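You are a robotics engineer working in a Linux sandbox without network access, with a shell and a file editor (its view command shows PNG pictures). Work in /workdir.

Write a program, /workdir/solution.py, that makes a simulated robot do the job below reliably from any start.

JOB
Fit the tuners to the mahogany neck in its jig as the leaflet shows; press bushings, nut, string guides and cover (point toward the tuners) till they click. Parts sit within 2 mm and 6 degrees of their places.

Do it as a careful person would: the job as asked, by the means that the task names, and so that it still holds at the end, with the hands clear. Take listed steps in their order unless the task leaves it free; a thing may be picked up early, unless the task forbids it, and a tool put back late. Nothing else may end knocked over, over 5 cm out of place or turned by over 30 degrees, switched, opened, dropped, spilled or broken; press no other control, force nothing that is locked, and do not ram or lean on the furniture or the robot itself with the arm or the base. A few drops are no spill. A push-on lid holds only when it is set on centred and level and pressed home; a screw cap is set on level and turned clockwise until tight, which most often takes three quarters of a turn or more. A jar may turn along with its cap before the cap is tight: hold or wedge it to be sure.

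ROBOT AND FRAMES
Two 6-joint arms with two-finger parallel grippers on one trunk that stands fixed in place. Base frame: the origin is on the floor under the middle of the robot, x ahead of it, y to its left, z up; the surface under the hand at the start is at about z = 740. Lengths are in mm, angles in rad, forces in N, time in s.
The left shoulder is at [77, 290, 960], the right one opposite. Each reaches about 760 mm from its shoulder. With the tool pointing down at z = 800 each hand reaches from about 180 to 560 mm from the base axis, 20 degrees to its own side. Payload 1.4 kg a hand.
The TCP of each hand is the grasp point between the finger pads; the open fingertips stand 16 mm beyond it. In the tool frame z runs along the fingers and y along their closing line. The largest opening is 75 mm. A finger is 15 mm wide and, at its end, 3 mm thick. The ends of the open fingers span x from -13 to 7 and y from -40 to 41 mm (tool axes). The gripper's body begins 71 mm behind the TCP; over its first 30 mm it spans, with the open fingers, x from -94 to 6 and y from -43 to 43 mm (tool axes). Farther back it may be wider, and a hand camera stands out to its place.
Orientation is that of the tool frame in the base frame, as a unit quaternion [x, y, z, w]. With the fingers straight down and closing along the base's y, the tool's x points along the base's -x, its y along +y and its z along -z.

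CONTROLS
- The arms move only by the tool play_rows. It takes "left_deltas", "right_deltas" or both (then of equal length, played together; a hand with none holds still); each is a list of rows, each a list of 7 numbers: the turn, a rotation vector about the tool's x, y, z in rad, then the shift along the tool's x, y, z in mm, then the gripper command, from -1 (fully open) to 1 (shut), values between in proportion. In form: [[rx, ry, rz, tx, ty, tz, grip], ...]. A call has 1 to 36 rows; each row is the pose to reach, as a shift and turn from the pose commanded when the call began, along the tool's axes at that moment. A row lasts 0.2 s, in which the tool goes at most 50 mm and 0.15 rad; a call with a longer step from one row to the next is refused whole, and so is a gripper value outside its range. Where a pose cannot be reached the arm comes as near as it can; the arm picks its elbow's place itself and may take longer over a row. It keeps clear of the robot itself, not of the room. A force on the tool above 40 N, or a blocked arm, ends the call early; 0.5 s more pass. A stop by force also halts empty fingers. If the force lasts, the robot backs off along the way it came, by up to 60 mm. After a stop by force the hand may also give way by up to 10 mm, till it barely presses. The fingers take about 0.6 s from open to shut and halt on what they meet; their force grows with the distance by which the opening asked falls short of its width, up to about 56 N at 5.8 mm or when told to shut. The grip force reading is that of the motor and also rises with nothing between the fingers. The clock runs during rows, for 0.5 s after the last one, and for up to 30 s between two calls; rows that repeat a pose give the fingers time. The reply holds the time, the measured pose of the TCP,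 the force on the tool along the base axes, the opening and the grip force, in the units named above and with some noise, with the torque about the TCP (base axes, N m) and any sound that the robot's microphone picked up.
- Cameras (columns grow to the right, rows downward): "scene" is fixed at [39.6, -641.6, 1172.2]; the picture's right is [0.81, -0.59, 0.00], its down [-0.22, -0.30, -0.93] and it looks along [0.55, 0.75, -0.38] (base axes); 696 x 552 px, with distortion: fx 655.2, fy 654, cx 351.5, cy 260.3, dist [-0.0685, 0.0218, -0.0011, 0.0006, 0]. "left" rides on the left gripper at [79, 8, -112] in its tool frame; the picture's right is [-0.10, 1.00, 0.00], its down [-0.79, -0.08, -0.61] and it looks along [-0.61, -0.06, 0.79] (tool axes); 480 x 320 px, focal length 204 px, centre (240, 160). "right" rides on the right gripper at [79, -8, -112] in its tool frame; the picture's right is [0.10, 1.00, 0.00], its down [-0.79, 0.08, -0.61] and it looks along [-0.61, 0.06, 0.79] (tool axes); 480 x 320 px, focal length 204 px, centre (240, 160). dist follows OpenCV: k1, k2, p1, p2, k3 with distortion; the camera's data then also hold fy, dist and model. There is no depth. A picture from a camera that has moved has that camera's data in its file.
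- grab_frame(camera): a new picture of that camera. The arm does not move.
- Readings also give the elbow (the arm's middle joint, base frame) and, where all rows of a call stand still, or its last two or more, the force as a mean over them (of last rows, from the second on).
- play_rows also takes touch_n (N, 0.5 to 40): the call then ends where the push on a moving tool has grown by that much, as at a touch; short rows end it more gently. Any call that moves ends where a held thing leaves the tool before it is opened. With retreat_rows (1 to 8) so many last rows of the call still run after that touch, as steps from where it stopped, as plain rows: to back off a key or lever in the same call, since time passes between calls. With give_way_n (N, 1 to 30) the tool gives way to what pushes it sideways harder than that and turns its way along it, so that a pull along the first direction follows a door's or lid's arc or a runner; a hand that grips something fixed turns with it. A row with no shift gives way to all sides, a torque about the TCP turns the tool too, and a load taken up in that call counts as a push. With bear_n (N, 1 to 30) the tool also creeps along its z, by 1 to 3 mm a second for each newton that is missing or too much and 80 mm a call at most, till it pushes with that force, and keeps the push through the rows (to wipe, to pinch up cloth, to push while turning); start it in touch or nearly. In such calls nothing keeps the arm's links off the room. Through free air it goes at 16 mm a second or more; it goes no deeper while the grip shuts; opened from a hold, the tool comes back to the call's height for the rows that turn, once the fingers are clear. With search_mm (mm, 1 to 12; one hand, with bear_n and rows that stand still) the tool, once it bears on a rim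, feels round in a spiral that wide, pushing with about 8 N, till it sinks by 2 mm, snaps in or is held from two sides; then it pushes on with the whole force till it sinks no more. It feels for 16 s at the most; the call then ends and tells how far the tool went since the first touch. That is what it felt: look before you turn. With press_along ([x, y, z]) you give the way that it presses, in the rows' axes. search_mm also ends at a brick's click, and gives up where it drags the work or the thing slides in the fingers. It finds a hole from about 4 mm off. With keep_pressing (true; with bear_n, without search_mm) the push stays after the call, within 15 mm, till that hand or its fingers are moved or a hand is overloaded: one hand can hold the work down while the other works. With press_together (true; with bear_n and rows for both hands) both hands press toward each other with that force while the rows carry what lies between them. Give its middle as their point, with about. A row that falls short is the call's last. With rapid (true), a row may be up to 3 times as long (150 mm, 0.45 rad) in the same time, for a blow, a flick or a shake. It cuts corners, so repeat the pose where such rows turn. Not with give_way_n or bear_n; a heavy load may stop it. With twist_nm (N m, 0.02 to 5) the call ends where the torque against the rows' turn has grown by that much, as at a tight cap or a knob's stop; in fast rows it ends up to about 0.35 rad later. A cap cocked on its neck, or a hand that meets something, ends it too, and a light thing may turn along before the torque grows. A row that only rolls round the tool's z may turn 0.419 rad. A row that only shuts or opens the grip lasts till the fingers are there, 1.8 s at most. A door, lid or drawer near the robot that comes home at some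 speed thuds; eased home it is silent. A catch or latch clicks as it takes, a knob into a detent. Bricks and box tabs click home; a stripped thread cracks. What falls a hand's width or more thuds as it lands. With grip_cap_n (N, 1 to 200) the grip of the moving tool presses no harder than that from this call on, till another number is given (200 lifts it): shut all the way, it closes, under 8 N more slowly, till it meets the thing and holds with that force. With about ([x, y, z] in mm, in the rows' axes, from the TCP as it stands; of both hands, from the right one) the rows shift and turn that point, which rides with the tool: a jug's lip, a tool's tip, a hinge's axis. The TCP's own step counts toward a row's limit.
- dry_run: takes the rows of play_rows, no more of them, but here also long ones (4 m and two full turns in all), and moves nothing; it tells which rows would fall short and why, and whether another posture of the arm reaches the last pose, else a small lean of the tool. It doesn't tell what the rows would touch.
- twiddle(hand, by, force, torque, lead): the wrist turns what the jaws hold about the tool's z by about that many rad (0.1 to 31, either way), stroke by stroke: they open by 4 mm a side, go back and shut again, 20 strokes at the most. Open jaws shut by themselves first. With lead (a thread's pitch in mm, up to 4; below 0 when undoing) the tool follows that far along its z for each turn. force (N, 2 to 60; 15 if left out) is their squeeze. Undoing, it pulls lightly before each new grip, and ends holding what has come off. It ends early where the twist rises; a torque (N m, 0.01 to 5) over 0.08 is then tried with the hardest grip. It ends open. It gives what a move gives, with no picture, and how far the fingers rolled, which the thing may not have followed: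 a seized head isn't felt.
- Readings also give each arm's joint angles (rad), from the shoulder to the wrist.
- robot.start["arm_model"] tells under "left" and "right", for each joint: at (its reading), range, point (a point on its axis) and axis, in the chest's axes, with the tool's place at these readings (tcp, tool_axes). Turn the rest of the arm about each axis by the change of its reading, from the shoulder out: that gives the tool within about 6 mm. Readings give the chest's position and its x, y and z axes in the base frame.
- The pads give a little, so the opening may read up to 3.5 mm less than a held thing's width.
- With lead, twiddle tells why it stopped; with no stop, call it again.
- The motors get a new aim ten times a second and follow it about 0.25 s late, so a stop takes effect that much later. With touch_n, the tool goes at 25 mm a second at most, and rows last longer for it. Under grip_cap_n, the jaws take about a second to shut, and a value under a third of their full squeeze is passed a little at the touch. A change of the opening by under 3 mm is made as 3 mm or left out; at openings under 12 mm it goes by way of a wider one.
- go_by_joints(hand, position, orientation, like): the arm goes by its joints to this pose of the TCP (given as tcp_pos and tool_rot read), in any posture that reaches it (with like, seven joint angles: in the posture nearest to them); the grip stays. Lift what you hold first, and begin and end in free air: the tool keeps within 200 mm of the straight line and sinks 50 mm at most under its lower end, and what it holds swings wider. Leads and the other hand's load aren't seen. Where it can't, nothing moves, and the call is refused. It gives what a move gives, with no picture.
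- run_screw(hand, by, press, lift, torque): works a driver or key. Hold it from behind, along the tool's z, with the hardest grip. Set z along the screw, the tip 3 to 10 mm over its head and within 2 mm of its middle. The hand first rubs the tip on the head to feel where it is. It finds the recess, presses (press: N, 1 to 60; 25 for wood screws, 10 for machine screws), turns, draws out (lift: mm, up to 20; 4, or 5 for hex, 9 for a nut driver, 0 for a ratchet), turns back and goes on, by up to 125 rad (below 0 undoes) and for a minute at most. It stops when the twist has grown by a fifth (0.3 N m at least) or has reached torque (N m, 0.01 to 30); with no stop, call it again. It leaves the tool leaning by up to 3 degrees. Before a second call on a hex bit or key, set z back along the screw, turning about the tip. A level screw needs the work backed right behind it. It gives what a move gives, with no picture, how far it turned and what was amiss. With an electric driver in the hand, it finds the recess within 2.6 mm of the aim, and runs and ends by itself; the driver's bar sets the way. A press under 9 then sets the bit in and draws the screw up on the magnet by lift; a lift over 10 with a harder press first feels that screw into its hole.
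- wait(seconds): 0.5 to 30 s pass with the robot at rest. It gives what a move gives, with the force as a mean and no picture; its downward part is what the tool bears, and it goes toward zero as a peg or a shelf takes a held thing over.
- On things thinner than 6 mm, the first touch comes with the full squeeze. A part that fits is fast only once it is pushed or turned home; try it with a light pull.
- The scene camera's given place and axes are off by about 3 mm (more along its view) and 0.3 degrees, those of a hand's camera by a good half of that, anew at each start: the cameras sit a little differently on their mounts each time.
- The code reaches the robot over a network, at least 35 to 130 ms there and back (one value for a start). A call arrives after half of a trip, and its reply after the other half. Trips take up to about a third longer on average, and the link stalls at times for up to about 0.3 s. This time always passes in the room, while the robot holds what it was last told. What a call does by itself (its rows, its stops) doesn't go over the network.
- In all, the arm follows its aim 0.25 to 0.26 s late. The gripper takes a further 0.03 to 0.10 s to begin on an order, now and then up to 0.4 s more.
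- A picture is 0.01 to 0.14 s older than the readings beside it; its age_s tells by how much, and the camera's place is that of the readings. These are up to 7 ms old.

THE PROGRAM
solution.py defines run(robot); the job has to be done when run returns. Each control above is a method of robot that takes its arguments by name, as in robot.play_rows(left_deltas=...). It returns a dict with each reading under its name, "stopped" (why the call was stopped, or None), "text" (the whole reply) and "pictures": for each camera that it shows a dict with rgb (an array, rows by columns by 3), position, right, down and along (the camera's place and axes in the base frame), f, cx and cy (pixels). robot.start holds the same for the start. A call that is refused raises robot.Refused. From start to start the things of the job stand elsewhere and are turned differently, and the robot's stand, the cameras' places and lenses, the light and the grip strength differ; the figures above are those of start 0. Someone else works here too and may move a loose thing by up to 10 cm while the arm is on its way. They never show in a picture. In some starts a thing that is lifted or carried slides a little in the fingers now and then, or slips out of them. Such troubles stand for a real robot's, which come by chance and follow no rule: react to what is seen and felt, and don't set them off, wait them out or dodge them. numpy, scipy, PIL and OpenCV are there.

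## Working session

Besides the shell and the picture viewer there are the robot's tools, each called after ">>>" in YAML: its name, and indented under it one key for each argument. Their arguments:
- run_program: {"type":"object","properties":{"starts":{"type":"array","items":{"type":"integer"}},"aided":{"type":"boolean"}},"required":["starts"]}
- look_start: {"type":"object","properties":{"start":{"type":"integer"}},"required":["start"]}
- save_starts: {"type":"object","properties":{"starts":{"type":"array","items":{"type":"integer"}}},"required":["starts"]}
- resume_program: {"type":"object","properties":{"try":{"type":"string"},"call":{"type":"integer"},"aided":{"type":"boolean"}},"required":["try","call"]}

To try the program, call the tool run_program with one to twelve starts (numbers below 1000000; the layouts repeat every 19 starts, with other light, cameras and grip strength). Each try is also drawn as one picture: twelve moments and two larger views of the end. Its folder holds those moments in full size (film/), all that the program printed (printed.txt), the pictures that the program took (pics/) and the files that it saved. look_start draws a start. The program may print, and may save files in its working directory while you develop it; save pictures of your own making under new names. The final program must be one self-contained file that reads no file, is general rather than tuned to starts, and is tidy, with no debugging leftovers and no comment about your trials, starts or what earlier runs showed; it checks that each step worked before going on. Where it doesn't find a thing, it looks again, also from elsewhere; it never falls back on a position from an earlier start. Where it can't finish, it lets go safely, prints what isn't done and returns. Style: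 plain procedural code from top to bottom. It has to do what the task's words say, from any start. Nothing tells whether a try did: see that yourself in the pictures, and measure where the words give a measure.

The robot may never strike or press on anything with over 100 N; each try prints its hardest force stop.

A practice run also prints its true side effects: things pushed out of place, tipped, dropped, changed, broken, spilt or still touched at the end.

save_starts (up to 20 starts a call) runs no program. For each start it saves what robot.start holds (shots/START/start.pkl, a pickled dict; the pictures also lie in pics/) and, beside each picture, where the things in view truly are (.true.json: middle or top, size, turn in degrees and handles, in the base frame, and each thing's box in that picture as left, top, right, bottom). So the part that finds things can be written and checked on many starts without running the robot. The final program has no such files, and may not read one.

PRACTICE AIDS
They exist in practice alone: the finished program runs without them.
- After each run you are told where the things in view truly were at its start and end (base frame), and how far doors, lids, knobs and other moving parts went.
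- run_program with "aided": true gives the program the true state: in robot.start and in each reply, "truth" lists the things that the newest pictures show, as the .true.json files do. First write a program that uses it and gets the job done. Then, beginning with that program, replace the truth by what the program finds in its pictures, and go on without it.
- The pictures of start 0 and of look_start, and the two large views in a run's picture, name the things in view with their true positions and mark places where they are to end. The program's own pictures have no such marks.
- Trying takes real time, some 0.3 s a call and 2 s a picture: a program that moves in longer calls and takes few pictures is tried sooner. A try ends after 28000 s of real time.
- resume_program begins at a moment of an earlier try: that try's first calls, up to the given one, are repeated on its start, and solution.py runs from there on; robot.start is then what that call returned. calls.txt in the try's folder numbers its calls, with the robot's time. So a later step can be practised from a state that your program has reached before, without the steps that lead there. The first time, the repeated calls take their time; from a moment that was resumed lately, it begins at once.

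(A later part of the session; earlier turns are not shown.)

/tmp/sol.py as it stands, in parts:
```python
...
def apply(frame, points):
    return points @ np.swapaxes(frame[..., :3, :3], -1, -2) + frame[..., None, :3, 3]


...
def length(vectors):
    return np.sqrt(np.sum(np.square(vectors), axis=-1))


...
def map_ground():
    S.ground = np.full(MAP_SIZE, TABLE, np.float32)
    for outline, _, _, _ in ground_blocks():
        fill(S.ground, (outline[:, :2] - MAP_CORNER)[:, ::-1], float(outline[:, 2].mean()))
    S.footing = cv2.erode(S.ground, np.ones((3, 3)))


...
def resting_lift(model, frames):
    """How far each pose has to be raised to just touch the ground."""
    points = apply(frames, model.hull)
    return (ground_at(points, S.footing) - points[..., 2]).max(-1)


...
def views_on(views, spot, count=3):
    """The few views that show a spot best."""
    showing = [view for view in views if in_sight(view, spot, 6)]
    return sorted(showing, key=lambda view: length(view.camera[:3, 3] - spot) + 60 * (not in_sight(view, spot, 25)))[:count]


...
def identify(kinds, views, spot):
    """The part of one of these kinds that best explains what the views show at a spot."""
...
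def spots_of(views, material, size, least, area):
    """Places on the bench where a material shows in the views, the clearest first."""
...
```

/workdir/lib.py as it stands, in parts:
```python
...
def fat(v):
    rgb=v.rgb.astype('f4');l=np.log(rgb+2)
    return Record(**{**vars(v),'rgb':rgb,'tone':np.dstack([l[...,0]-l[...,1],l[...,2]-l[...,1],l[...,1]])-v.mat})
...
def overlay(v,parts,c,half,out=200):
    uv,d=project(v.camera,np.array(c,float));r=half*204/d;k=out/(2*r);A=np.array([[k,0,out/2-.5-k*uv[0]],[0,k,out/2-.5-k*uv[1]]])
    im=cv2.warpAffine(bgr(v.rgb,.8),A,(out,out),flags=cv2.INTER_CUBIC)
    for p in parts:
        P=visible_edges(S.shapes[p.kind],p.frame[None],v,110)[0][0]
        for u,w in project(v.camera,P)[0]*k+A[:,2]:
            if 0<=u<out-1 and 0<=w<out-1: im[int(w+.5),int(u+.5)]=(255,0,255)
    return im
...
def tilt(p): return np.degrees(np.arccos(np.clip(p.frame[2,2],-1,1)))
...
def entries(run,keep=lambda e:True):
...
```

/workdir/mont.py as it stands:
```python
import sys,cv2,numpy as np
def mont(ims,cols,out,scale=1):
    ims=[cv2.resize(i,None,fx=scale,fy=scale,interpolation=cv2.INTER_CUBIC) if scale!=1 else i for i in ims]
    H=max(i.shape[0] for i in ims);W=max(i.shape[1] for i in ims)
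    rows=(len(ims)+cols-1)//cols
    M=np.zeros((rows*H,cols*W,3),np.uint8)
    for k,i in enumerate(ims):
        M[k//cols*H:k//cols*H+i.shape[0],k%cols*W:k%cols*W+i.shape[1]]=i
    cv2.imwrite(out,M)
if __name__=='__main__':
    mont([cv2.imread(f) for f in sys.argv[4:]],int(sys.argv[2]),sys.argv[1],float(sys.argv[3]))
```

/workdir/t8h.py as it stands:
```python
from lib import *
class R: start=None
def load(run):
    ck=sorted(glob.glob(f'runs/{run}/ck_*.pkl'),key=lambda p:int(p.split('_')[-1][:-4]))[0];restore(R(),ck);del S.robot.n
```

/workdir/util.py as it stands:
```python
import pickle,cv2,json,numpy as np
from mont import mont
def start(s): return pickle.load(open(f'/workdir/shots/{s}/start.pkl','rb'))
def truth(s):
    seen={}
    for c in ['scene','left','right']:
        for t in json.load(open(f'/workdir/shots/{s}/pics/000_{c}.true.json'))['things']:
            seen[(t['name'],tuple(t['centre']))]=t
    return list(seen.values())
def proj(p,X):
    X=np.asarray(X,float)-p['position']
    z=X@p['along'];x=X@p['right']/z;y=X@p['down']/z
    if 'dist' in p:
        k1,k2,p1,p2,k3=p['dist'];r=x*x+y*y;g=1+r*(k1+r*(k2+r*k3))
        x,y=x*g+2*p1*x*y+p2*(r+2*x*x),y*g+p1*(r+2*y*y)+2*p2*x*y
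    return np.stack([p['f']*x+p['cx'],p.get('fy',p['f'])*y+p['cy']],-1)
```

```bash
cd /workdir; grep -v 'nudge\|settle' runs/051_start9/log.txt | awk '$1<520' | cut -c1-230 | grep -v "^[0-9]* tap" | head -70; grep -n " tap" runs/051_start9/log.txt | cut -c1-100 | awk -F: '{print $2}' | awk '$1<520' | tail -32
```

```text
85 survey views=m398/0,m266/0,m297/0,m213/0,m113/0,m81/0,m102/0,m378/0,m237/0,m93/0,m49/0,m106/0,m164/0,m376/0,m269/0,m227/0 found=<cover [-103.5  349.1  748.3] t38 c0.89 e0.62>,<nut [-154.9  442.5  752.4] t91 c0.85 e0.63>,<bushin
85 checkpoint name=finding the things
96 inspect views=m359/155,m379/144 part=<far tuner [ -14.1 -149.   749.2] t0 c0.71 e0.41> found=<far tuner [ -14.5 -149.   749.3] t0 c0.79 e0.41>
98 plan move=hand=right width=5.80 direct=True cost=1.38
103 before view=m216/18 part=<far tuner [ -14.1 -148.9  749.3] t0 c0.66 e0.37> change=[-0.1 -0.  -0.3  0.4  0.2  0. ]
108 shut miss=[ 0.1 -0.3 -0.1  1.6  0.7 -0.2] width=4.50
115 held view=m221/36 part=<far tuner [ 20.2 -38.8 773.9] t0 c0.03 e0.39> change=[-0.1 -0.2 -4.2  0.7  0.   1.1] slid=False other=(np.float64(0.39), np.float64(0.39))
162 sink z=0.56
172 measure views=m318/120,m445/139 part=<far tuner [ 21.3 -39.4 759.5] t2 c0.80 e0.45> off=[ 2.  -0.8  1.9  0.3  0.6  0.2]
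172 checkpoint name=a tuner
181 inspect views=m302/99,m411/131 part=<far tuner [ -66.4 -122.3  749.3] t0 c0.79 e0.42> found=<far tuner [ -66.7 -121.9  749.4] t0 c0.77 e0.46>
183 plan move=hand=right width=5.80 direct=True cost=4.34
188 before view=m268/77 part=<far tuner [ -66.9 -122.2  749.4] t1 c0.92 e0.59> change=[ 0.1  0.  -0.5 -0.2 -0.3 -0. ]
194 shut miss=[ 0.   0.5  0.2 -0.8 -0.1 -0.1] width=4.50
198   >> play_rows stopped in row 23 (right hand): the held thing left the tool; the commanded pose is now the measured one
198 lost width=0.00 at=[-12.4 -79.2 853. ]
198 setback trouble=the far tuner isn't in the fingers as it should be
217 recount views=m331/25,m265/83,m304/79,m428/39 found=<cover [ -18.9 -104.9  746.7] t70 c0.70 e0.18>
225 measure views=m322/135,m408/119 part=<far tuner [ 21.3  -2.6 758.7] t12 c-0.46 e0.11> off=[-12.    0.7   6.    0.2  -2.6  -0.6]
234 inspect views=m275/161,m111/71 part=<far tuner [  85.3 -148.1  749.1] t0 c0.64 e0.36> found=<far tuner [  84.8 -148.2  749.3] t0 c0.66 e0.37>
236 plan move=hand=right width=5.80 direct=True cost=2.58
241 before view=m174/31 part=<far tuner [  84.9 -146.7  749.3] t1 c0.56 e0.31> change=[-0.8 -0.3 -1.1  0.1  1.5  0. ]
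245 shut miss=[-0.3  0.2 -0.   0.   0.3  0.3] width=4.50
252 held view=m139/16 part=<far tuner [ 21.1  -0.1 771.7] t1 c0.09 e0.37> change=[-0.4 -1.2 -6.7  0.6 -0.3 -0.6] slid=False other=(np.float64(0.37), np.float64(0.39))
373 setback trouble=the far tuner won't go into its place
379 held view=m32/0 part=<far tuner [-115.7 -296.1  753.8] t7 c0.72 e0.20> change=[ 0.4 -0.3  4.2 -0.2 -0.3  0.1] slid=False other=(np.float64(0.2), np.float64(0.23))
383 aside off=[ 0.   0.3  0.2  2.1 -0.7  1.2] part=<far tuner [-114.6 -297.1  741.4] t7 c0.00 e0.00>
393 measure views=m335/135,m428/133 part=<far tuner [ 19.2  -1.8 760.3] t11 c-0.45 e0.13> off=[ 0.4 11.1  2.5 -1.8 -1.8  1. ]
402 inspect views=m139/69,m31/0 part=<far tuner [  79.2 -272.6  748.4] t20 c0.71 e0.20> found=<near tuner [  75.8 -271.5  750.3] t23 c0.69 e0.33>
402 setback trouble=the far tuner isn't where it was
410 measure views=m328/124,m444/152 part=<far tuner [ 21.1  -2.3 759.2] t17 c-0.46 e0.12> off=[-16.6   2.3   0.    0.1  -2.3  -0.1]
419 inspect views=m172/9,m129/10 part=<far tuner [-112.5 -297.8  742.5] t7 c0.00 e1.00> found=<far tuner [-114.9 -296.5  740.4] t0 c0.89 e0.40>
421 plan move=hand=right width=5.80 direct=True cost=1.69
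426 before view=m63/0 part=<far tuner [-114.5 -296.5  740.4] t1 c0.79 e0.38> change=[-0.7  0.3 -0.9  0.5 -0.   0. ]
431 shut miss=[-0.1  0.3 -0.3 -0.7 -0.2 -0.4] width=4.90
438 held view=m295/42 part=<far tuner [ 21.3  -0.1 773. ] t0 c-0.02 e0.38> change=[ 0.2 -0.7 -2.4  0.5 -0.1  0.9] slid=False other=(np.float64(0.38), np.float64(0.37))
460 sink z=4.19
471 sink z=4.21
495 sink z=4.53
501 sink z=0.37
510 measure views=m343/140,m399/135 part=<far tuner [ 21.1  -0.1 760. ] t1 c0.89 e0.43> off=[ 0.4 -0.4  2.3  0.  -0.1  0.7]
510 checkpoint name=a tuner
292 tap aim=[-0.6 -1.1  0. ] off=[3.4 0.8 5.8]
297 tap aim=[1.2 0.5 0. ] off=[1.3 0.2 5.4]
301 tap aim=[-1.3  0.5  0. ] off=[0.4 2.1 5.1]
306 tap aim=[ 0.6 -1.4  0. ] off=[ 2.  -1.1  5.2]
311 tap aim=[0.5 1.5 0. ] off=[0.9 2.2 5.6]
314 tap aim=[-1.4 -0.8  0. ] off=[1.9 1.6 5.4]
318 tap aim=[ 1.7 -0.4  0. ] off=[7.7 2.1 5.6]
322 tap aim=[-1.   1.5  0. ] off=[-1.6  2.   5.7]
327 tap aim=[-0.2 -1.9  0. ] off=[ 1.9 -1.4  6.7]
331 tap aim=[1.5 1.2 0. ] off=[2.8 1.6 4.7]
334 tap aim=[-2.   0.1  0. ] off=[0.9 1.9 5.5]
339 tap aim=[ 1.5 -1.5  0. ] off=[5.9 0.9 5.9]
344 tap aim=[-0.1  2.1  0. ] off=[2.9 5.6 5.6]
349 tap aim=[-1.4 -1.7  0. ] off=[-1.2 -2.1  6. ]
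354 tap aim=[2.2 0.3 0. ] off=[ 2.3 -0.   5.4]
359 tap aim=[-1.9  1.3  0. ] off=[1.4 1.3 5.1]
364 tap aim=[ 0.5 -2.3  0. ] off=[ 5.6 -0.7  5.6]
368 tap aim=[1.2 2.1 0. ] off=[2.6 3.4 5.7]
373 tap aim=[-2.3 -0.7  0. ] off=[1.  0.1 6.1]
442 tap aim=[0. 0. 0.] off=[-0.2  0.3  5.7]
444 tap aim=[-0.  0.  0.] off=[1.7 0.8 7.1]
449 tap aim=[ 0.  -0.5  0. ] off=[1.5 0.3 6.6]
454 tap aim=[0.4 0.6 0. ] off=[1.  0.5 6.3]
459 tap aim=[-0.9 -0.2  0. ] off=[-0.9  0.7  4.2]
465 tap aim=[ 0.8 -0.5  0. ] off=[-0.1 -0.8  6. ]
470 tap aim=[-0.3  1.1  0. ] off=[-0.6  1.1  4.7]
475 tap aim=[-0.6 -1.1  0. ] off=[-1.3 -0.9  6.3]
479 tap aim=[1.2 0.5 0. ] off=[3.7 2.1 6.6]
484 tap aim=[-1.3  0.5  0. ] off=[ 0.4 -1.1  5.8]
489 tap aim=[ 0.6 -1.4  0. ] off=[ 0.4 -1.2  6. ]
494 tap aim=[0.5 1.5 0. ] off=[0.5 2.7 5.1]
500 tap aim=[-1.4 -0.8  0. ] off=[-0.5  0.1  4.6]
```

```bash
cd /workdir && cat show.py | head -30; cat t10.py; python t10.py 051_start9 bass 240 380 | head -30; python show.py 051_start9 held,recount 0 520
```

```text
from lib import *
import os
sel=sys.argv[2].split(',');lo,hi=(int(a) for a in sys.argv[3:5]) if len(sys.argv)>4 else (0,1e9);ims=[]
full=os.environ.get('FULL');sz=int(os.environ.get('SZ',220))
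for e in entries(sys.argv[1],lambda e:(e['what'] in sel or str(e['call']) in sel or sel==['all']) and lo<=e['call']<=hi):
    for v in e.get('views',[e['view']] if 'view' in e else []):
        P=e.get('found') or ([e['part']] if e.get('part') is not None else [])
        if full or not P: im=bgr(v.rgb,.8)
        else: im=overlay(v,[] if os.environ.get('RAW') else P,mid(P[0]),S.shapes[P[0].kind].radius*(.75 if 'tuner' in P[0].kind else 1)+int(os.environ.get('PAD',8)),sz)
        ims.append(text(im,'%d %s'%(e['call'],e['what'])))
mont(ims,3 if max(i.shape[1] for i in ims)>400 else min(len(ims),1400//sz),'v/a.png')
import sys;from lib import *
run=sys.argv[1];name=sys.argv[2];lo=int(sys.argv[3]) if len(sys.argv)>3 else 0;hi=int(sys.argv[4]) if len(sys.argv)>4 else 1e9
last=None
for e in entries(run,lambda e:lo<=e['call']<=hi):
    r=[(t['centre'],t.get('turn',t.get('turn_deg')),t.get('tilt')) for t in e.get('truth') or [] if name in t['name']]
    if r and r!=last: print(e['call'],e['what'],r);last=r
241 before [([519.0, -184.0, 762.0], None, 90), ([578.0, -109.0, 777.0], None, 0), ([638.0, -207.0, 767.0], None, 0)]
245 shut [([519.0, -184.0, 762.0], None, 90), ([578.0, -109.0, 777.0], None, 0), ([638.0, -207.0, 768.0], None, 1)]
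252 held [([519.0, -184.0, 762.0], None, 90), ([578.0, -109.0, 777.0], None, 0), ([577.0, -70.0, 790.0], None, 0)]
257 tap [([519.0, -184.0, 762.0], None, 90), ([578.0, -109.0, 777.0], None, 0), ([579.0, -67.0, 782.0], None, 2)]
262 tap [([519.0, -184.0, 762.0], None, 90), ([578.0, -109.0, 777.0], None, 0), ([579.0, -68.0, 782.0], None, 2)]
267 tap [([519.0, -184.0, 762.0], None, 90), ([578.0, -109.0, 777.0], None, 0), ([579.0, -67.0, 782.0], None, 1)]
272 tap [([519.0, -184.0, 762.0], None, 90), ([578.0, -109.0, 777.0], None, 0), ([579.0, -68.0, 783.0], None, 1)]
277 tap [([519.0, -184.0, 762.0], None, 90), ([578.0, -109.0, 777.0], None, 0), ([576.0, -69.0, 783.0], None, 2)]
282 tap [([519.0, -184.0, 762.0], None, 90), ([578.0, -109.0, 777.0], None, 0), ([579.0, -67.0, 782.0], None, 2)]
287 tap [([519.0, -184.0, 762.0], None, 90), ([578.0, -109.0, 777.0], None, 0), ([578.0, -67.0, 782.0], None, 1)]
292 tap [([519.0, -184.0, 762.0], None, 90), ([578.0, -109.0, 777.0], None, 0), ([579.0, -68.0, 784.0], None, 2)]
297 tap [([519.0, -184.0, 762.0], None, 90), ([578.0, -109.0, 777.0], None, 0), ([578.0, -68.0, 783.0], None, 1)]
301 tap [([519.0, -184.0, 762.0], None, 90), ([578.0, -109.0, 777.0], None, 0), ([577.0, -66.0, 783.0], None, 1)]
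306 tap [([519.0, -184.0, 762.0], None, 90), ([578.0, -109.0, 777.0], None, 0), ([579.0, -69.0, 783.0], None, 2)]
311 tap [([519.0, -184.0, 762.0], None, 90), ([578.0, -109.0, 777.0], None, 0), ([577.0, -66.0, 783.0], None, 2)]
314 tap [([519.0, -184.0, 762.0], None, 90), ([578.0, -109.0, 777.0], None, 0), ([578.0, -66.0, 783.0], None, 2)]
318 tap [([519.0, -184.0, 762.0], None, 90), ([578.0, -109.0, 777.0], None, 0), ([584.0, -66.0, 783.0], None, 1)]
322 tap [([519.0, -184.0, 762.0], None, 90), ([578.0, -109.0, 777.0], None, 0), ([574.0, -67.0, 783.0], None, 1)]
327 tap [([519.0, -184.0, 762.0], None, 90), ([578.0, -109.0, 777.0], None, 0), ([578.0, -70.0, 784.0], None, 1)]
331 tap [([519.0, -184.0, 762.0], None, 90), ([578.0, -109.0, 777.0], None, 0), ([579.0, -67.0, 782.0], None, 1)]
334 tap [([519.0, -184.0, 762.0], None, 90), ([578.0, -109.0, 777.0], None, 0), ([577.0, -66.0, 783.0], None, 1)]
339 tap [([519.0, -184.0, 762.0], None, 90), ([578.0, -109.0, 777.0], None, 0), ([582.0, -67.0, 783.0], None, 1)]
344 tap [([519.0, -184.0, 762.0], None, 90), ([578.0, -109.0, 777.0], None, 0), ([579.0, -62.0, 783.0], None, 1)]
349 tap [([519.0, -184.0, 762.0], None, 90), ([578.0, -109.0, 777.0], None, 0), ([575.0, -70.0, 784.0], None, 1)]
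354 tap [([519.0, -184.0, 762.0], None, 90), ([578.0, -109.0, 777.0], None, 0), ([578.0, -68.0, 783.0], None, 2)]
359 tap [([519.0, -184.0, 762.0], None, 90), ([578.0, -109.0, 777.0], None, 0), ([578.0, -66.0, 783.0], None, 1)]
364 tap [([519.0, -184.0, 762.0], None, 90), ([578.0, -109.0, 777.0], None, 0), ([582.0, -68.0, 783.0], None, 1)]
368 tap [([519.0, -184.0, 762.0], None, 90), ([578.0, -109.0, 777.0], None, 0), ([579.0, -65.0, 783.0], None, 2)]
373 tap [([519.0, -184.0, 762.0], None, 90), ([578.0, -109.0, 777.0], None, 0), ([577.0, -68.0, 784.0], None, 1)]
379 held [([519.0, -184.0, 762.0], None, 90), ([578.0, -109.0, 777.0], None, 0), ([431.0, -378.0, 770.0], None, 7)]
```

View /workdir/v/a.png

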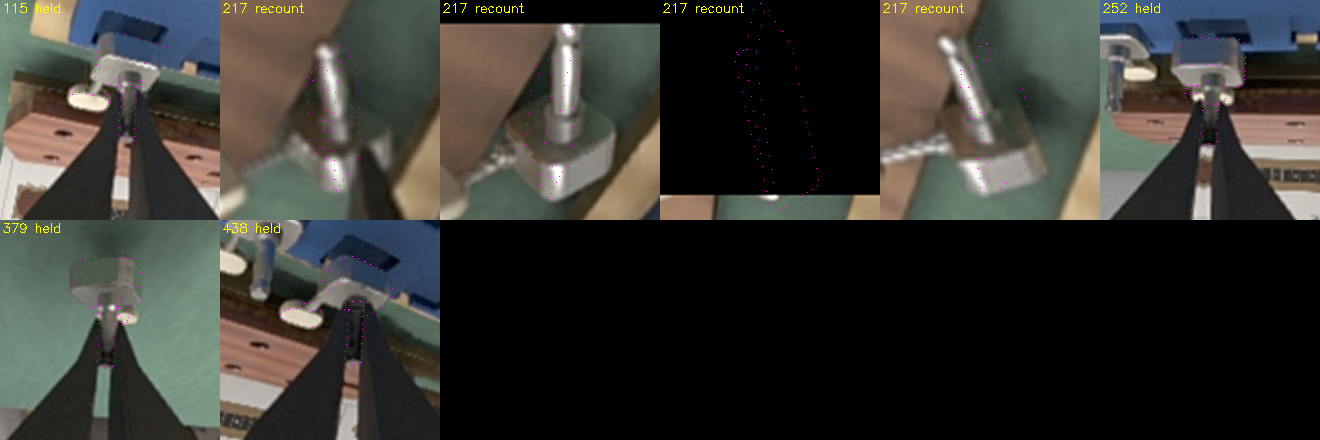

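```bash
cd /workdir && sed -i "s/t.get('turn',t.get('turn_deg'))/t.get('yaw')/" t10.py && cat > t19.py <<'E'
# tuner estimate vs truth in notes
from lib import *
for run in sys.argv[1:]:
    org=pickle.load(open(f'runs/{run}/notes.pkl','rb'))['origin'];print(run);row=[]
    for e in entries(run,lambda e:e['what'] in('inspect','before','held','measure') ):
        p=(e.get('found') or [e.get('part')])[0]
        if p is None or 'tuner' not in p.kind: continue
        m=apply(p.frame,np.array([[15.2,0,18.2]]))[0]+org+[7,0,0]
        T=[t for t in e['truth'] if 'side tuner' in t['name']]
        if not T: continue
        t=min(T,key=lambda t:length(np.array(t['centre'])-m))
        if length(np.array(t['centre'])-m)>20: continue
        yaw=np.degrees(np.arctan2(p.frame[1,0],p.frame[0,0]));off=90 if 'bass' in t['name'] else 90
        d=(yaw-t['yaw']-off+90)%180-90
        row.append('%d %s %.1f'%(e['call'],e['what'][:3],d)+(' (ch %.1f)'%(e['change'][2]/DEG) if e['what']=='held' else ''))
        if e['what']=='measure': print('  ',' | '.join(row[-5:]));row=[]
E
python t19.py 051_start0 051_start9 051_start2 051_start3 2>&1 | cut -c1-150 | head -60
```

```text
051_start0
   101 ins 0.7 | 108 bef 0.6 | 122 hel -3.4 (ch -3.6) | 166 mea -0.1
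   176 ins 0.0 | 183 bef 0.3 | 200 hel -2.8 (ch -0.8) | 229 mea -0.2
   239 ins 0.1 | 246 bef -0.2 | 258 hel -3.0 (ch -2.7) | 314 mea -0.2
   325 ins 0.0 | 333 bef 0.2 | 348 hel 2.4 (ch 2.5) | 375 mea 0.0
   385 ins 0.2 | 393 bef 0.2 | 408 hel 1.5 (ch 1.4) | 424 mea 0.4
   434 ins -0.2 | 442 bef 0.3 | 454 hel 0.4 (ch -1.0) | 469 mea -0.2
051_start9
   96 ins -0.0 | 103 bef -0.3 | 115 hel -4.2 (ch -4.2) | 172 mea -0.1
   402 ins 6.2 | 419 ins -0.9 | 426 bef -1.7 | 438 hel -3.3 (ch -2.4) | 510 mea 0.3
051_start2
   97 ins 0.1 | 104 bef 0.3 | 117 hel -0.7 (ch 0.0) | 131 mea -0.5
   142 ins 0.4 | 149 bef 0.2 | 165 hel -3.1 (ch -2.9) | 255 mea -0.0
   436 hel -2.0 (ch -4.9) | 456 ins -3.2 | 462 bef -1.7 | 475 hel -2.7 (ch -0.6) | 509 mea 3.2
   515 ins 0.8 | 521 bef 0.1 | 533 hel -0.7 (ch -0.7) | 550 mea 11.6
   563 mea 10.1
   570 mea 10.7
   622 mea 11.7
051_start3
   96 ins 0.2 | 103 bef -0.2 | 114 hel -0.5 (ch 0.3) | 149 mea 0.0
   188 ins 0.8 | 315 ins -0.4 | 324 bef -1.2 | 343 hel -3.5 (ch -2.7) | 388 mea -0.6
   418 hel -2.8 (ch -3.1) | 433 ins -0.6 | 439 bef -1.2 | 450 hel -2.2 (ch -0.1) | 467 mea -0.3
   479 ins 0.6 | 486 bef 0.9 | 498 hel 2.7 (ch -4.2) | 532 mea 0.3
   542 ins 6.7 | 549 bef 6.2 | 561 hel 2.6 (ch 0.6) | 597 mea 0.8
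   607 ins 1.5 | 614 bef 1.6 | 625 hel -0.1 (ch -0.1) | 645 mea 0.2
```

```bash
cd /workdir && sed -n 212,270p src/d_parts.py; sed -n 284,460p src/d_parts.py
```

```text
    glare = within(rgb[..., 1], 238, 999, 20)
    ivory = within(red, 0.24, 0.35, 0.08) * within(blue, -0.06, 0.13, 0.07) * (0.6 + 0.4 * within(light, 0.2, 9, 0.5))
    brass = within(blue, -9, -0.3, 0.17) * within(red, 0.1, 0.8, 0.2)
    steel = within(red, 0.17, 0.33, 0.1) * within(blue, 0.11, 0.3, 0.1)
    ivory, brass, steel = np.maximum(ivory, glare * (blue > -0.05)), np.maximum(brass, glare * 0.8), np.maximum(steel, glare * (blue > 0.05))
    dark = within(light, -9, -0.9, 0.6)
    view.maps = np.array([strange * (1.7 * ivory + 0.3) - 1, strange * (1.7 * brass + 0.3) - 1, 1.2 * dark - 0.4,
                          strange * (0.8 * steel + 0.8) - 0.6, strange * (0.6 - 0.4 * ivory * (light > 0.2)) - 0.12,
                          strange * (0.7 * ivory + 0.6) - 0.3], np.float32)
    view.maps[:, (labels == list(BACKDROP).index("any")) | (view.mask > 0)] = 0
    view.slopes = np.dstack([cv2.Sobel(np.sqrt(view.rgb + 2), cv2.CV_32F, *order, scale=1 / 8) for order in ((1, 0), (0, 1))])
    return view.maps


def choose(weights, count):
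    """For each row, so many columns drawn evenly by weight, and the weight that each then stands for."""
    total = weights.sum(1) + 1e-9
    running = np.cumsum(weights, 1) / total[:, None] + np.arange(len(weights))[:, None]
    wanted = (np.arange(count) + 0.5) / count + np.arange(len(weights))[:, None]
    index = np.searchsorted(running.ravel(), wanted) - weights.shape[1] * np.arange(len(weights))[:, None]
    return np.clip(index, 0, weights.shape[1] - 1), total / count


def sights_of(model, frames, view):
    """The direction to the camera in each part frame, and the nearest tabulated direction."""
    sight = unit(apply(inverse(frames), view.camera[None, :3, 3])[:, 0] - model.weight)
    return sight, (sight @ SIGHTS.T).argmax(1)


def visible_skin(model, frames, view, count):
    """Points spread evenly over what shows of the part, their materials, and the area of each."""
    sight, nearest = sights_of(model, frames, view)
    facing = sight @ model.skin[:, 3:6].T
    index, area = choose(np.maximum(facing, 0) * model.skin_seen[nearest] * model.patch, count)
    skin = model.skin[index]
    mirrored = 2 * np.take_along_axis(facing, index, 1)[..., None] * skin[..., 3:6] - sight[:, None]
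    low = (skin[..., 6] == STEEL) & (np.sum(mirrored * frames[:, None, 2, :3], -1) < 0.05)
    steep = (skin[..., 6] == IVORY) & (np.sum(skin[..., 3:6] * frames[:, None, 2, :3], -1) < 0.45)
    return apply(frames, skin[..., :3]), np.select([low, steep], [MIRROR, SHADED], skin[..., 6]).astype(int), area


def visible_edges(model, frames, view, count):
    """Points spread along the part's outline and creases, their directions, and the length of each."""
    sight, nearest = sights_of(model, frames, view)
    edges = model.edges
    first, second = sight @ edges[:, 6:9].T > 0, sight @ edges[:, 9:12].T > 0
    crease = np.sum(edges[:, 6:9] * edges[:, 9:12], 1) < 0.5
    shown = ((first != second) + 0.5 * (first & second & crease)) * model.edge_seen[nearest]
    index, step = choose(shown * edges[:, 12] * np.sqrt(np.maximum(1 - (sight @ edges[:, 3:6].T) ** 2, 0)), count)
    return apply(frames, edges[index, :3]), edges[index, 3:6] @ np.swapaxes(frames[:, :3, :3], 1, 2), step


def unhidden(view, points, pixels):
    """Which points are behind neither the gripper nor the bench."""
    line = points + np.multiply.outer([1.5, 5, 10, 18], unit(view.camera[:3, 3] - points))
    return (sample(view.mask, pixels, cv2.INTER_NEAREST) == 0) & np.all(ground_at(line, S.footing) < line[..., 2] + 0.5, 0)


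    return (depth > 30 and np.all(pixel > border) and np.all(pixel < np.array(PICTURE[::-1]) - border)
            and not view.mask[int(pixel[1]), int(pixel[0])])


def rough_poses(model, views, spot, count):
    """The poses near a spot that best fit the colours in the views, trying all attitudes."""
    rotations, level = model.attitudes.rotations, model.attitudes.level
    near = ground_at(spot + np.vstack([circle(0, 0, share * (model.radius + 4), 0, 24) for share in (0.3, 0.6, 1)]))
    if np.ptp(near) < 1:
        keep = level | (np.arange(len(level)) % 3 == 0)
        rotations, level = rotations[keep], level[keep]
    steps = np.linspace(-model.scatter, model.scatter, 7)
    shifts = np.array([(x, y, 0) for x in steps for y in steps if np.hypot(x, y) < 1.1 * model.scatter])
    frames = pose(rotations, spot - rotations @ model.centre)
    hull = apply(frames, model.hull).astype(np.float32)
    lifts = np.stack([(ground_at(hull + shift, S.footing) - hull[..., 2]).max(1) for shift in shifts.astype(np.float32)], 1)
    middle = np.median(lifts, 1, keepdims=True)
    frames, score = shifted(frames, middle * Z), 0
    for view in views:
        points, material, area = visible_skin(model, frames, view, 48)
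        centres = spot + shifts + lifts[..., None] * Z
        moves = project(view.camera, centres)[0] - project(view.camera, spot + middle[..., None] * Z)[0]
        pixels = project(view.camera, points)[0][:, None].astype(np.float32) + moves[:, :, None].astype(np.float32)
        pixels[..., 1] = np.clip(pixels[..., 1], 0, PICTURE[0] - 1) + (PICTURE[0] * material[:, None]).astype(np.float32)
        maps = evidence(view).reshape(-1, PICTURE[1])
        score = score + sample(maps, pixels).sum(-1) * area[:, None] * min(resolution(view, spot), 1.5)
    best = score.argmax(1)
    rows = np.arange(len(best))
    frames, score = shifted(frames, shifts[best] + (lifts[rows, best][:, None] - middle) * Z), score[rows, best]
    chosen = []
    marks = apply(frames, model.hull[::len(model.hull) // 8]) if model.spins else apply(frames, np.outer([0, 12], Z))
    for wanted, quota in ((level, count // 2), (~level, count)):
        left = np.where(wanted, score, -np.inf)
        while len(chosen) < quota and left.max() > -np.inf:
            chosen.append(left.argmax())
            left[length(marks - marks[chosen[-1]]).max(1) < 0.2 * model.radius + 1] = -np.inf
    return frames[chosen], level[chosen]


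def edge_errors(model, frames, view, reach, count=72):
    """Matches the part's edges in a view; gives their points, gains, errors in pixels and merits."""
    points, tangents, step = visible_edges(model, frames, view, count)
    pixels, normals, gain, _ = edge_geometry(view.camera, points, tangents)
    steps = np.arange(-np.ceil(reach) - 1, np.ceil(reach) + 1.1, 1.0 if reach > 2.5 else 0.5)
    slopes = np.dstack([sample(view.slopes[..., k:k + 3].copy(), pixels[:, :, None] + normals[:, :, None] * steps[:, None]).reshape(-1, len(steps), 3)
                        for k in (0, 3)]).reshape(-1, len(steps), 2, 3)
    flat = normals.reshape(-1, 1, 2, 1).astype(np.float32)
    across = length(slopes[:, :, 0] * flat[:, :, 0] + slopes[:, :, 1] * flat[:, :, 1])
    clarity = across**2 / (np.sum(slopes**2, (2, 3)) + 0.02)
    merit = clarity**2 * across / (across + 0.5) * np.exp(-0.5 * (steps / reach) ** 2) * (abs(steps) <= reach)
    error, merit = best_peaks(across, merit, steps)
    free = unhidden(view, points, pixels)
    return points, gain, error.reshape(free.shape), merit.reshape(free.shape) * free, step[:, None] * free


def refine(model, views, frames, prior, rests=True, reaches=(3.0, 2.2, 1.5, 1.0, 0.8)):
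    """Pulls the poses onto the edges in the views; the prior is each pose's information matrix."""
    total = np.zeros((len(frames), 6))
    for reach in reaches:
        hub = apply(frames, np.array([model.weight], float))
        slopes, errors, weights, scales = [], [], [], []
        for view in views:
            evidence(view)
            size = resolution(view, hub[0, 0])
            points, gain, error, merit, step = edge_errors(model, frames, view, max(reach * size, 1.5))
            slopes.append(np.concatenate([np.cross(points - hub, gain), gain], -1))
            errors.append(error)
            weights.append(merit * step * size / 3)
            scales.append(np.full(error.shape, max(reach * size / 3, 0.45)))
        slopes, errors, weights, scales = (np.concatenate(each, 1) for each in (slopes, errors, weights, scales))
        fixed, pull = prior + np.diag([20, 20, 20, 0.1, 0.1, 0.1]), -np.einsum("hij,hj->hi", np.broadcast_to(prior, (len(frames), 6, 6)), total)
        fixed = np.broadcast_to(fixed, (len(frames), 6, 6)).copy()
        if rests:
            fixed[:, 5, 5] += np.where(prior[..., 0, 0] > 1e3, 30, 1)
            pull[:, 5] += np.where(prior[..., 0, 0] > 1e3, 30, 1) * np.clip(resting_lift(model, frames), -2, 2)
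        move = np.zeros((len(frames), 6))
        for _ in range(3):
            weight = weights / (scales**2 + (errors - np.einsum("hni,hi->hn", slopes, move)) ** 2)
            weighted = np.swapaxes(slopes * weight[..., None], 1, 2)
            move = np.linalg.solve(fixed + weighted @ slopes, pull[..., None] + weighted @ errors[..., None])[..., 0]
        total += move
        spin = turn(move[:, :3])
        frames = pose(spin @ frames[:, :3, :3], np.einsum("hij,hj->hi", spin, frames[:, :3, 3] - hub[:, 0]) + hub[:, 0] + move[:, 3:])
    return frames


def appraise(model, views, frames):
    """For each pose: the evidence for it, and the shares of its colours and of its edges that fit."""
    colour = area_seen = edges = length_seen = 1e-6
    for view in views:
        maps, size = evidence(view), resolution(view, frames[0, :3, 3])
        points, material, area = visible_skin(model, frames, view, 240)
        pixels = project(view.camera, points)[0]
        area = (area * min(size, 1.5))[:, None] * unhidden(view, points, pixels)
        area_seen = area_seen + np.sum(area * np.array([1, 1, 1, 1, 0.3, 0.5])[material], 1)
        pixels[..., 1] = np.clip(pixels[..., 1], 0, PICTURE[0] - 1) + PICTURE[0] * material
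        colour = colour + np.sum(area * sample(maps.reshape(-1, PICTURE[1]), pixels), 1)
        _, _, error, merit, step = edge_errors(model, frames, view, 1.5, 120)
        step = step * min(size, 1.5)
        edges = edges + np.sum(merit * np.exp(-(error / (0.5 + 0.25 * size)) ** 2) * step, 1)
        length_seen = length_seen + step.sum(1)
    return colour + 4 * (edges - 0.15 * length_seen), colour / area_seen, edges / length_seen


def views_on(views, spot, count=3):
    """The few views that show a spot best."""
    showing = [view for view in views if in_sight(view, spot, 6)]
    return sorted(showing, key=lambda view: length(view.camera[:3, 3] - spot) + 60 * (not in_sight(view, spot, 25)))[:count]


def new_part(kind, frame, **facts):
    """A part is fitted once it is in its place, and lodged if it is stuck there askew."""
    return Record(kind=kind, frame=frame, fitted=False, lodged=False, inspected=False, tries=0, failed=[], **facts)


def identify(kinds, views, spot):
    """The part of one of these kinds that best explains what the views show at a spot."""
    best = None
    for kind in kinds:
        model = S.shapes[kind]
        frames, level = rough_poses(model, views, spot, 16)
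        prior = np.where(level[:, None, None], np.diag([3e4, 3e4, 0, 0, 0, 0]), np.diag([8.0, 8, 0, 0, 0, 0]))
        frames = refine(model, views, frames, prior)
        score, colour, edges = appraise(model, views, frames)
        uneven = np.ptp(ground_at(apply(frames, model.hull * 1.2 - 0.2 * np.array(model.weight))), axis=1) > 1
        score -= abs(score) * (np.where(level, 0, np.where(uneven, 0.03, 0.12)) + 0.05 * np.maximum(abs(resting_lift(model, frames)) - 1, 0))
        k = score.argmax()
        if best is None or score[k] > best.score:
            best = new_part(kind, frames[k], score=score[k], colour=colour[k], edges=edges[k])
    return best


def spots_of(views, material, size, least, area):
    """Places on the bench where a material shows in the views, the clearest first."""
    grid = np.stack(np.meshgrid(np.arange(*area[0], 1.5), np.arange(*area[1], 1.5), indexing="ij"), -1)
    points = np.dstack([grid, ground_at(grid, S.footing) + 6])
    total, weights = 0, 0.02
    for view in views:
        pixels, depth = project(view.camera, points)
        weight = (depth > 30) * (sample(view.mask, pixels, cv2.INTER_NEAREST) == 0) * (200 / length(points - view.camera[:3, 3])) ** 5
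        total, weights = total + weight * np.maximum(sample(evidence(view)[material], pixels), 0), weights + weight
    smooth = cv2.GaussianBlur(total / weights, (0, 0), size / 1.5)
    peaks = (smooth >= cv2.dilate(smooth, np.ones((9, 9)))) & (smooth > least)
    return points[peaks][np.argsort(-smooth[peaks])]


def middle_of(part):
    return apply(part.frame, np.array([S.shapes[part.kind].weight], float))[0]


def distance_to(part, point):
    model = S.shapes[part.kind]
    return length((apply(part.frame, model.skin[:, :3]) - point)[:, :2]).min()


def find_parts(views, area, kinds=None, known=()):
    """All parts that the views show within an area, ((least x, greatest x), (least y, greatest y))."""
    found = []
    for material, size, least in ((IVORY, 5, 0.18), (BRASS, 3.5, 0.2), (STEEL, 3, 0.13)):
        wanted = [kind for kind, model in S.shapes.items() if model.colour == material and (kinds is None or kind in kinds)]
        for spot in spots_of(views, material, size, least, area) if wanted else []:
            showing = views_on(views, spot)
            if not showing or any(distance_to(part, spot) < 3 for part in [*known, *(each for each in found if each.edges > 0.3)]):
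                continue
            part = identify(wanted, showing, spot)
            if abs(resting_lift(S.shapes[part.kind], part.frame)) < 4 and part.colour > 0.15 and part.edges > 0.12 and part.colour + 3 * part.edges > 0.95:
                found.append(part)
    kept = []
    for part in sorted(found, key=lambda part: -part.score):
        if all(distance_to(better, middle_of(part)) > 2.5 for better in [*kept, *known]):
            kept.append(part)
    return kept
```

```bash
cd /workdir && grep -v 'nudge\|settle\| tap' runs/051_start9/log.txt | awk '$1>510' | cut -c1-260 | head -24; cat > t20.py <<'E'
from t8h import *
run,call_=sys.argv[1],int(sys.argv[2]);load(run)
e=next(entries(run,lambda e:e['call']==call_ and 'views' in e));V=[fat(v) for v in e['views']];S.body=e['body'];map_ground()
c=np.array([float(a) for a in sys.argv[3:5]]);area=[(c[0]-45,c[0]+45),(c[1]-45,c[1]+45)]
print([(t['name'],np.array(t['centre'])-S.origin,t['yaw'],t['tilt']) for t in e['truth'] if length((t['centre']-S.origin)[:2]-c)<45])
ims=[]
for mat,size,least in ((IVORY, 5, 0.18),):
  for spot in spots_of(V,mat,size,least,area):
    sh=views_on(V,spot)
    for k in S.shapes:
        if S.shapes[k].colour==mat:
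            p=identify([k],sh,spot);print(spot,k,p.frame[:3,3],tilt(p).round(),'%.0f %.2f %.2f'%(p.score,p.colour,p.edges),resting_lift(S.shapes[k],p.frame).round(1))
            if 'tuner' in k: ims+=[overlay(v,[p],np.r_[c,750],45,300) for v in sh[:2]]
mont(ims,4,'v/a.png')
E
python t20.py 051_start9 217 -25 -117
```

```text
520 inspect views=m138/30,m373/128 part=<cover [ -18.9 -104.9  746.7] t70 c0.70 e0.18> found=<nut [  -9.1 -107.4  748. ] t9 c0.55 e0.15>
530 inspect views=m264/146,m263/34 part=<near tuner [  11.2 -193.6  749.1] t1 c0.74 e0.42> found=<near tuner [  10.9 -193.1  749.4] t0 c0.79 e0.43>
539 inspect views=m257/31,m306/101 part=<near tuner [ -90.4 -239.5  749.1] t0 c0.77 e0.43> found=<near tuner [ -90.5 -238.8  749.5] t0 c0.79 e0.39>
550 inspect views=m167/13,m105/20 part=<cover [-103.5  349.1  748.3] t38 c0.89 e0.62> found=<cover [-103.9  347.2  748.7] t41 c0.78 e0.46>,<nut [-97.3 362.2 742.5] t90 c1.01 e0.36>
560 inspect views=m184/39,m123/31 part=<nut [-97.3 362.2 742.5] t90 c1.01 e0.36> found=
570 inspect views=m304/44,m82/0 part=<nut [-154.9  442.5  752.4] t91 c0.85 e0.63> found=<nut [-155.9  433.2  752.7] t96 c0.98 e0.70>
657 recount views=m163/163,m139/139,m190/140,m201/91,m276/55,m418/109,m345/85,m274/151,m295/213,m275/74,m364/9,m298/65,m158/63,m51/19,m115/107,m396/27,m238/42 found=<near tuner [ -90.2 -239.   749.2] t0 c0.80 e0.39>,<cover [-102.7  349.4  747.5] t38 c0.92 e0.6
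657 setback trouble=no loose far tuner is in sight
667 inspect views=m90/0,m299/70 part=<cover [ -18.6 -103.1  750.4] t65 c0.59 e0.19> found=
677 inspect views=m127/58,m34/0 part=<near tuner [  78.5 -273.   748.1] t22 c0.64 e0.30> found=<near tuner [  76.5 -271.2  750.4] t24 c0.69 e0.37>
687 inspect views=m262/33,m312/102 part=<near tuner [ -90.2 -239.   749.2] t0 c0.80 e0.39> found=<near tuner [ -90.5 -238.8  749.5] t0 c0.79 e0.40>
696 inspect views=m270/146,m268/42 part=<near tuner [  11.2 -193.4  749.2] t0 c0.73 e0.43> found=<near tuner [  10.7 -193.1  749.3] t0 c0.80 e0.45>
707 inspect views=m73/7,m154/7 part=<nut [-154.1  458.3  741.1] t15 c1.16 e0.56> found=
717 inspect views=m304/36,m77/0 part=<nut [-148.9  453.5  749.9] t73 c1.55 e0.64> found=
727 inspect views=m163/9,m95/3 part=<cover [-102.7  349.4  747.5] t38 c0.92 e0.67> found=<cover [-102.8  349.2  747.1] t37 c0.90 e0.72>
823 recount views=m216/129,m266/210,m200/161,m224/129,m192/61,m313/30,m298/58,m227/45,m343/113,m363/171,m349/36,m281/0,m225/23,m260/116,m63/18,m140/42,m226/97,m263/31,m389/34 found=<near tuner [ -90.4 -239.2  749.2] t0 c0.82 e0.38>,<near tuner [  11.2 -193.4  
830 measure views=m380/131,m208/101 part=<far tuner [ 21.7  40.2 758.7] t11 c-0.41 e0.14> off=[ 1.  10.5  2.   0.6  0.1 -0.6]
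830 setback trouble=no loose far tuner is in sight
840 inspect views=m84/1,m332/18 part=<cover [-32.  -96.7 752.8] t66 c0.57 e0.18> found=<far tuner [-12.6 -95.9 753.4] t84 c0.48 e0.25>
847 measure views=m373/124,m212/104 part=<far tuner [ 19.6  39.6 760.6] t10 c-0.43 e0.15> off=[-0.5 10.1  0.7 -1.6 -0.5  1.3]
857 inspect views=m354/58,m415/157 part=<far tuner [-12.6 -95.9 753.4] t84 c0.48 e0.25> found=
857 setback trouble=the far tuner isn't where it was
877 recount views=m314/16,m238/66,m313/87,m445/32 found=<nut [ 80.3   6.6 743.4] t4 c0.57 e0.21>,<guide [ -26.9 -101.1  759.9] t132 c0.63 e0.19>,<guide [ 36.  -29.3 764.7] t4 c0.40 e0.19>
887 inspect views=m229/122,m380/120 part=<nut [ 80.3   6.6 743.4] t4 c0.57 e0.21> found=<nut [ 63.6   8.9 746.7] t20 c0.62 e0.12>
[('bass side tuner', array([ -18.27, -116.4 ,  762.  ]), -62.0, 90)]
[ -5.5 -90.  746. ] far tuner [ -27.65 -113.43  752.3 ] 33.0 196 0.21 0.12 -0.5
[ -5.5 -90.  746. ] near tuner [ -7.84 -94.21 749.9 ] 79.0 228 0.32 0.12 0.0
[ -5.5 -90.  746. ] nut [-14.   -92.1  748.01] 95.0 196 0.39 0.13 0.8
[ -5.5 -90.  746. ] cover [-11.36 -96.36 745.11] 25.0 234 0.31 0.17 -0.4
[ -25.  -100.5  746. ] far tuner [-15.23 -95.67 762.49] 106.0 323 0.28 0.14 -0.4
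[ -25.  -100.5  746. ] near tuner [-15.07 -95.09 763.05] 109.0 365 0.29 0.15 0.3
[ -25.  -100.5  746. ] nut [-19.16 -97.88 745.47] 13.0 478 0.73 0.24 -0.8
[ -25.  -100.5  746. ] cover [ -18.71 -105.23  746.01] 65.0 593 0.70 0.16 -0.1
[  18.5 -123.   755. ] far tuner [-11.57 -96.95 745.39] 0.0 -31 -0.01 0.14 -0.1
[  18.5 -123.   755. ] near tuner [ -9.34 -95.81 751.91] 90.0 -89 0.10 0.07 0.0
[  18.5 -123.   755. ] nut [   2.95 -118.46  753.8 ] 13.0 -181 -0.26 0.14 -0.0
[  18.5 -123.   755. ] cover [   3.84 -121.3   756.82] 48.0 -233 -0.32 0.11 -0.1
```

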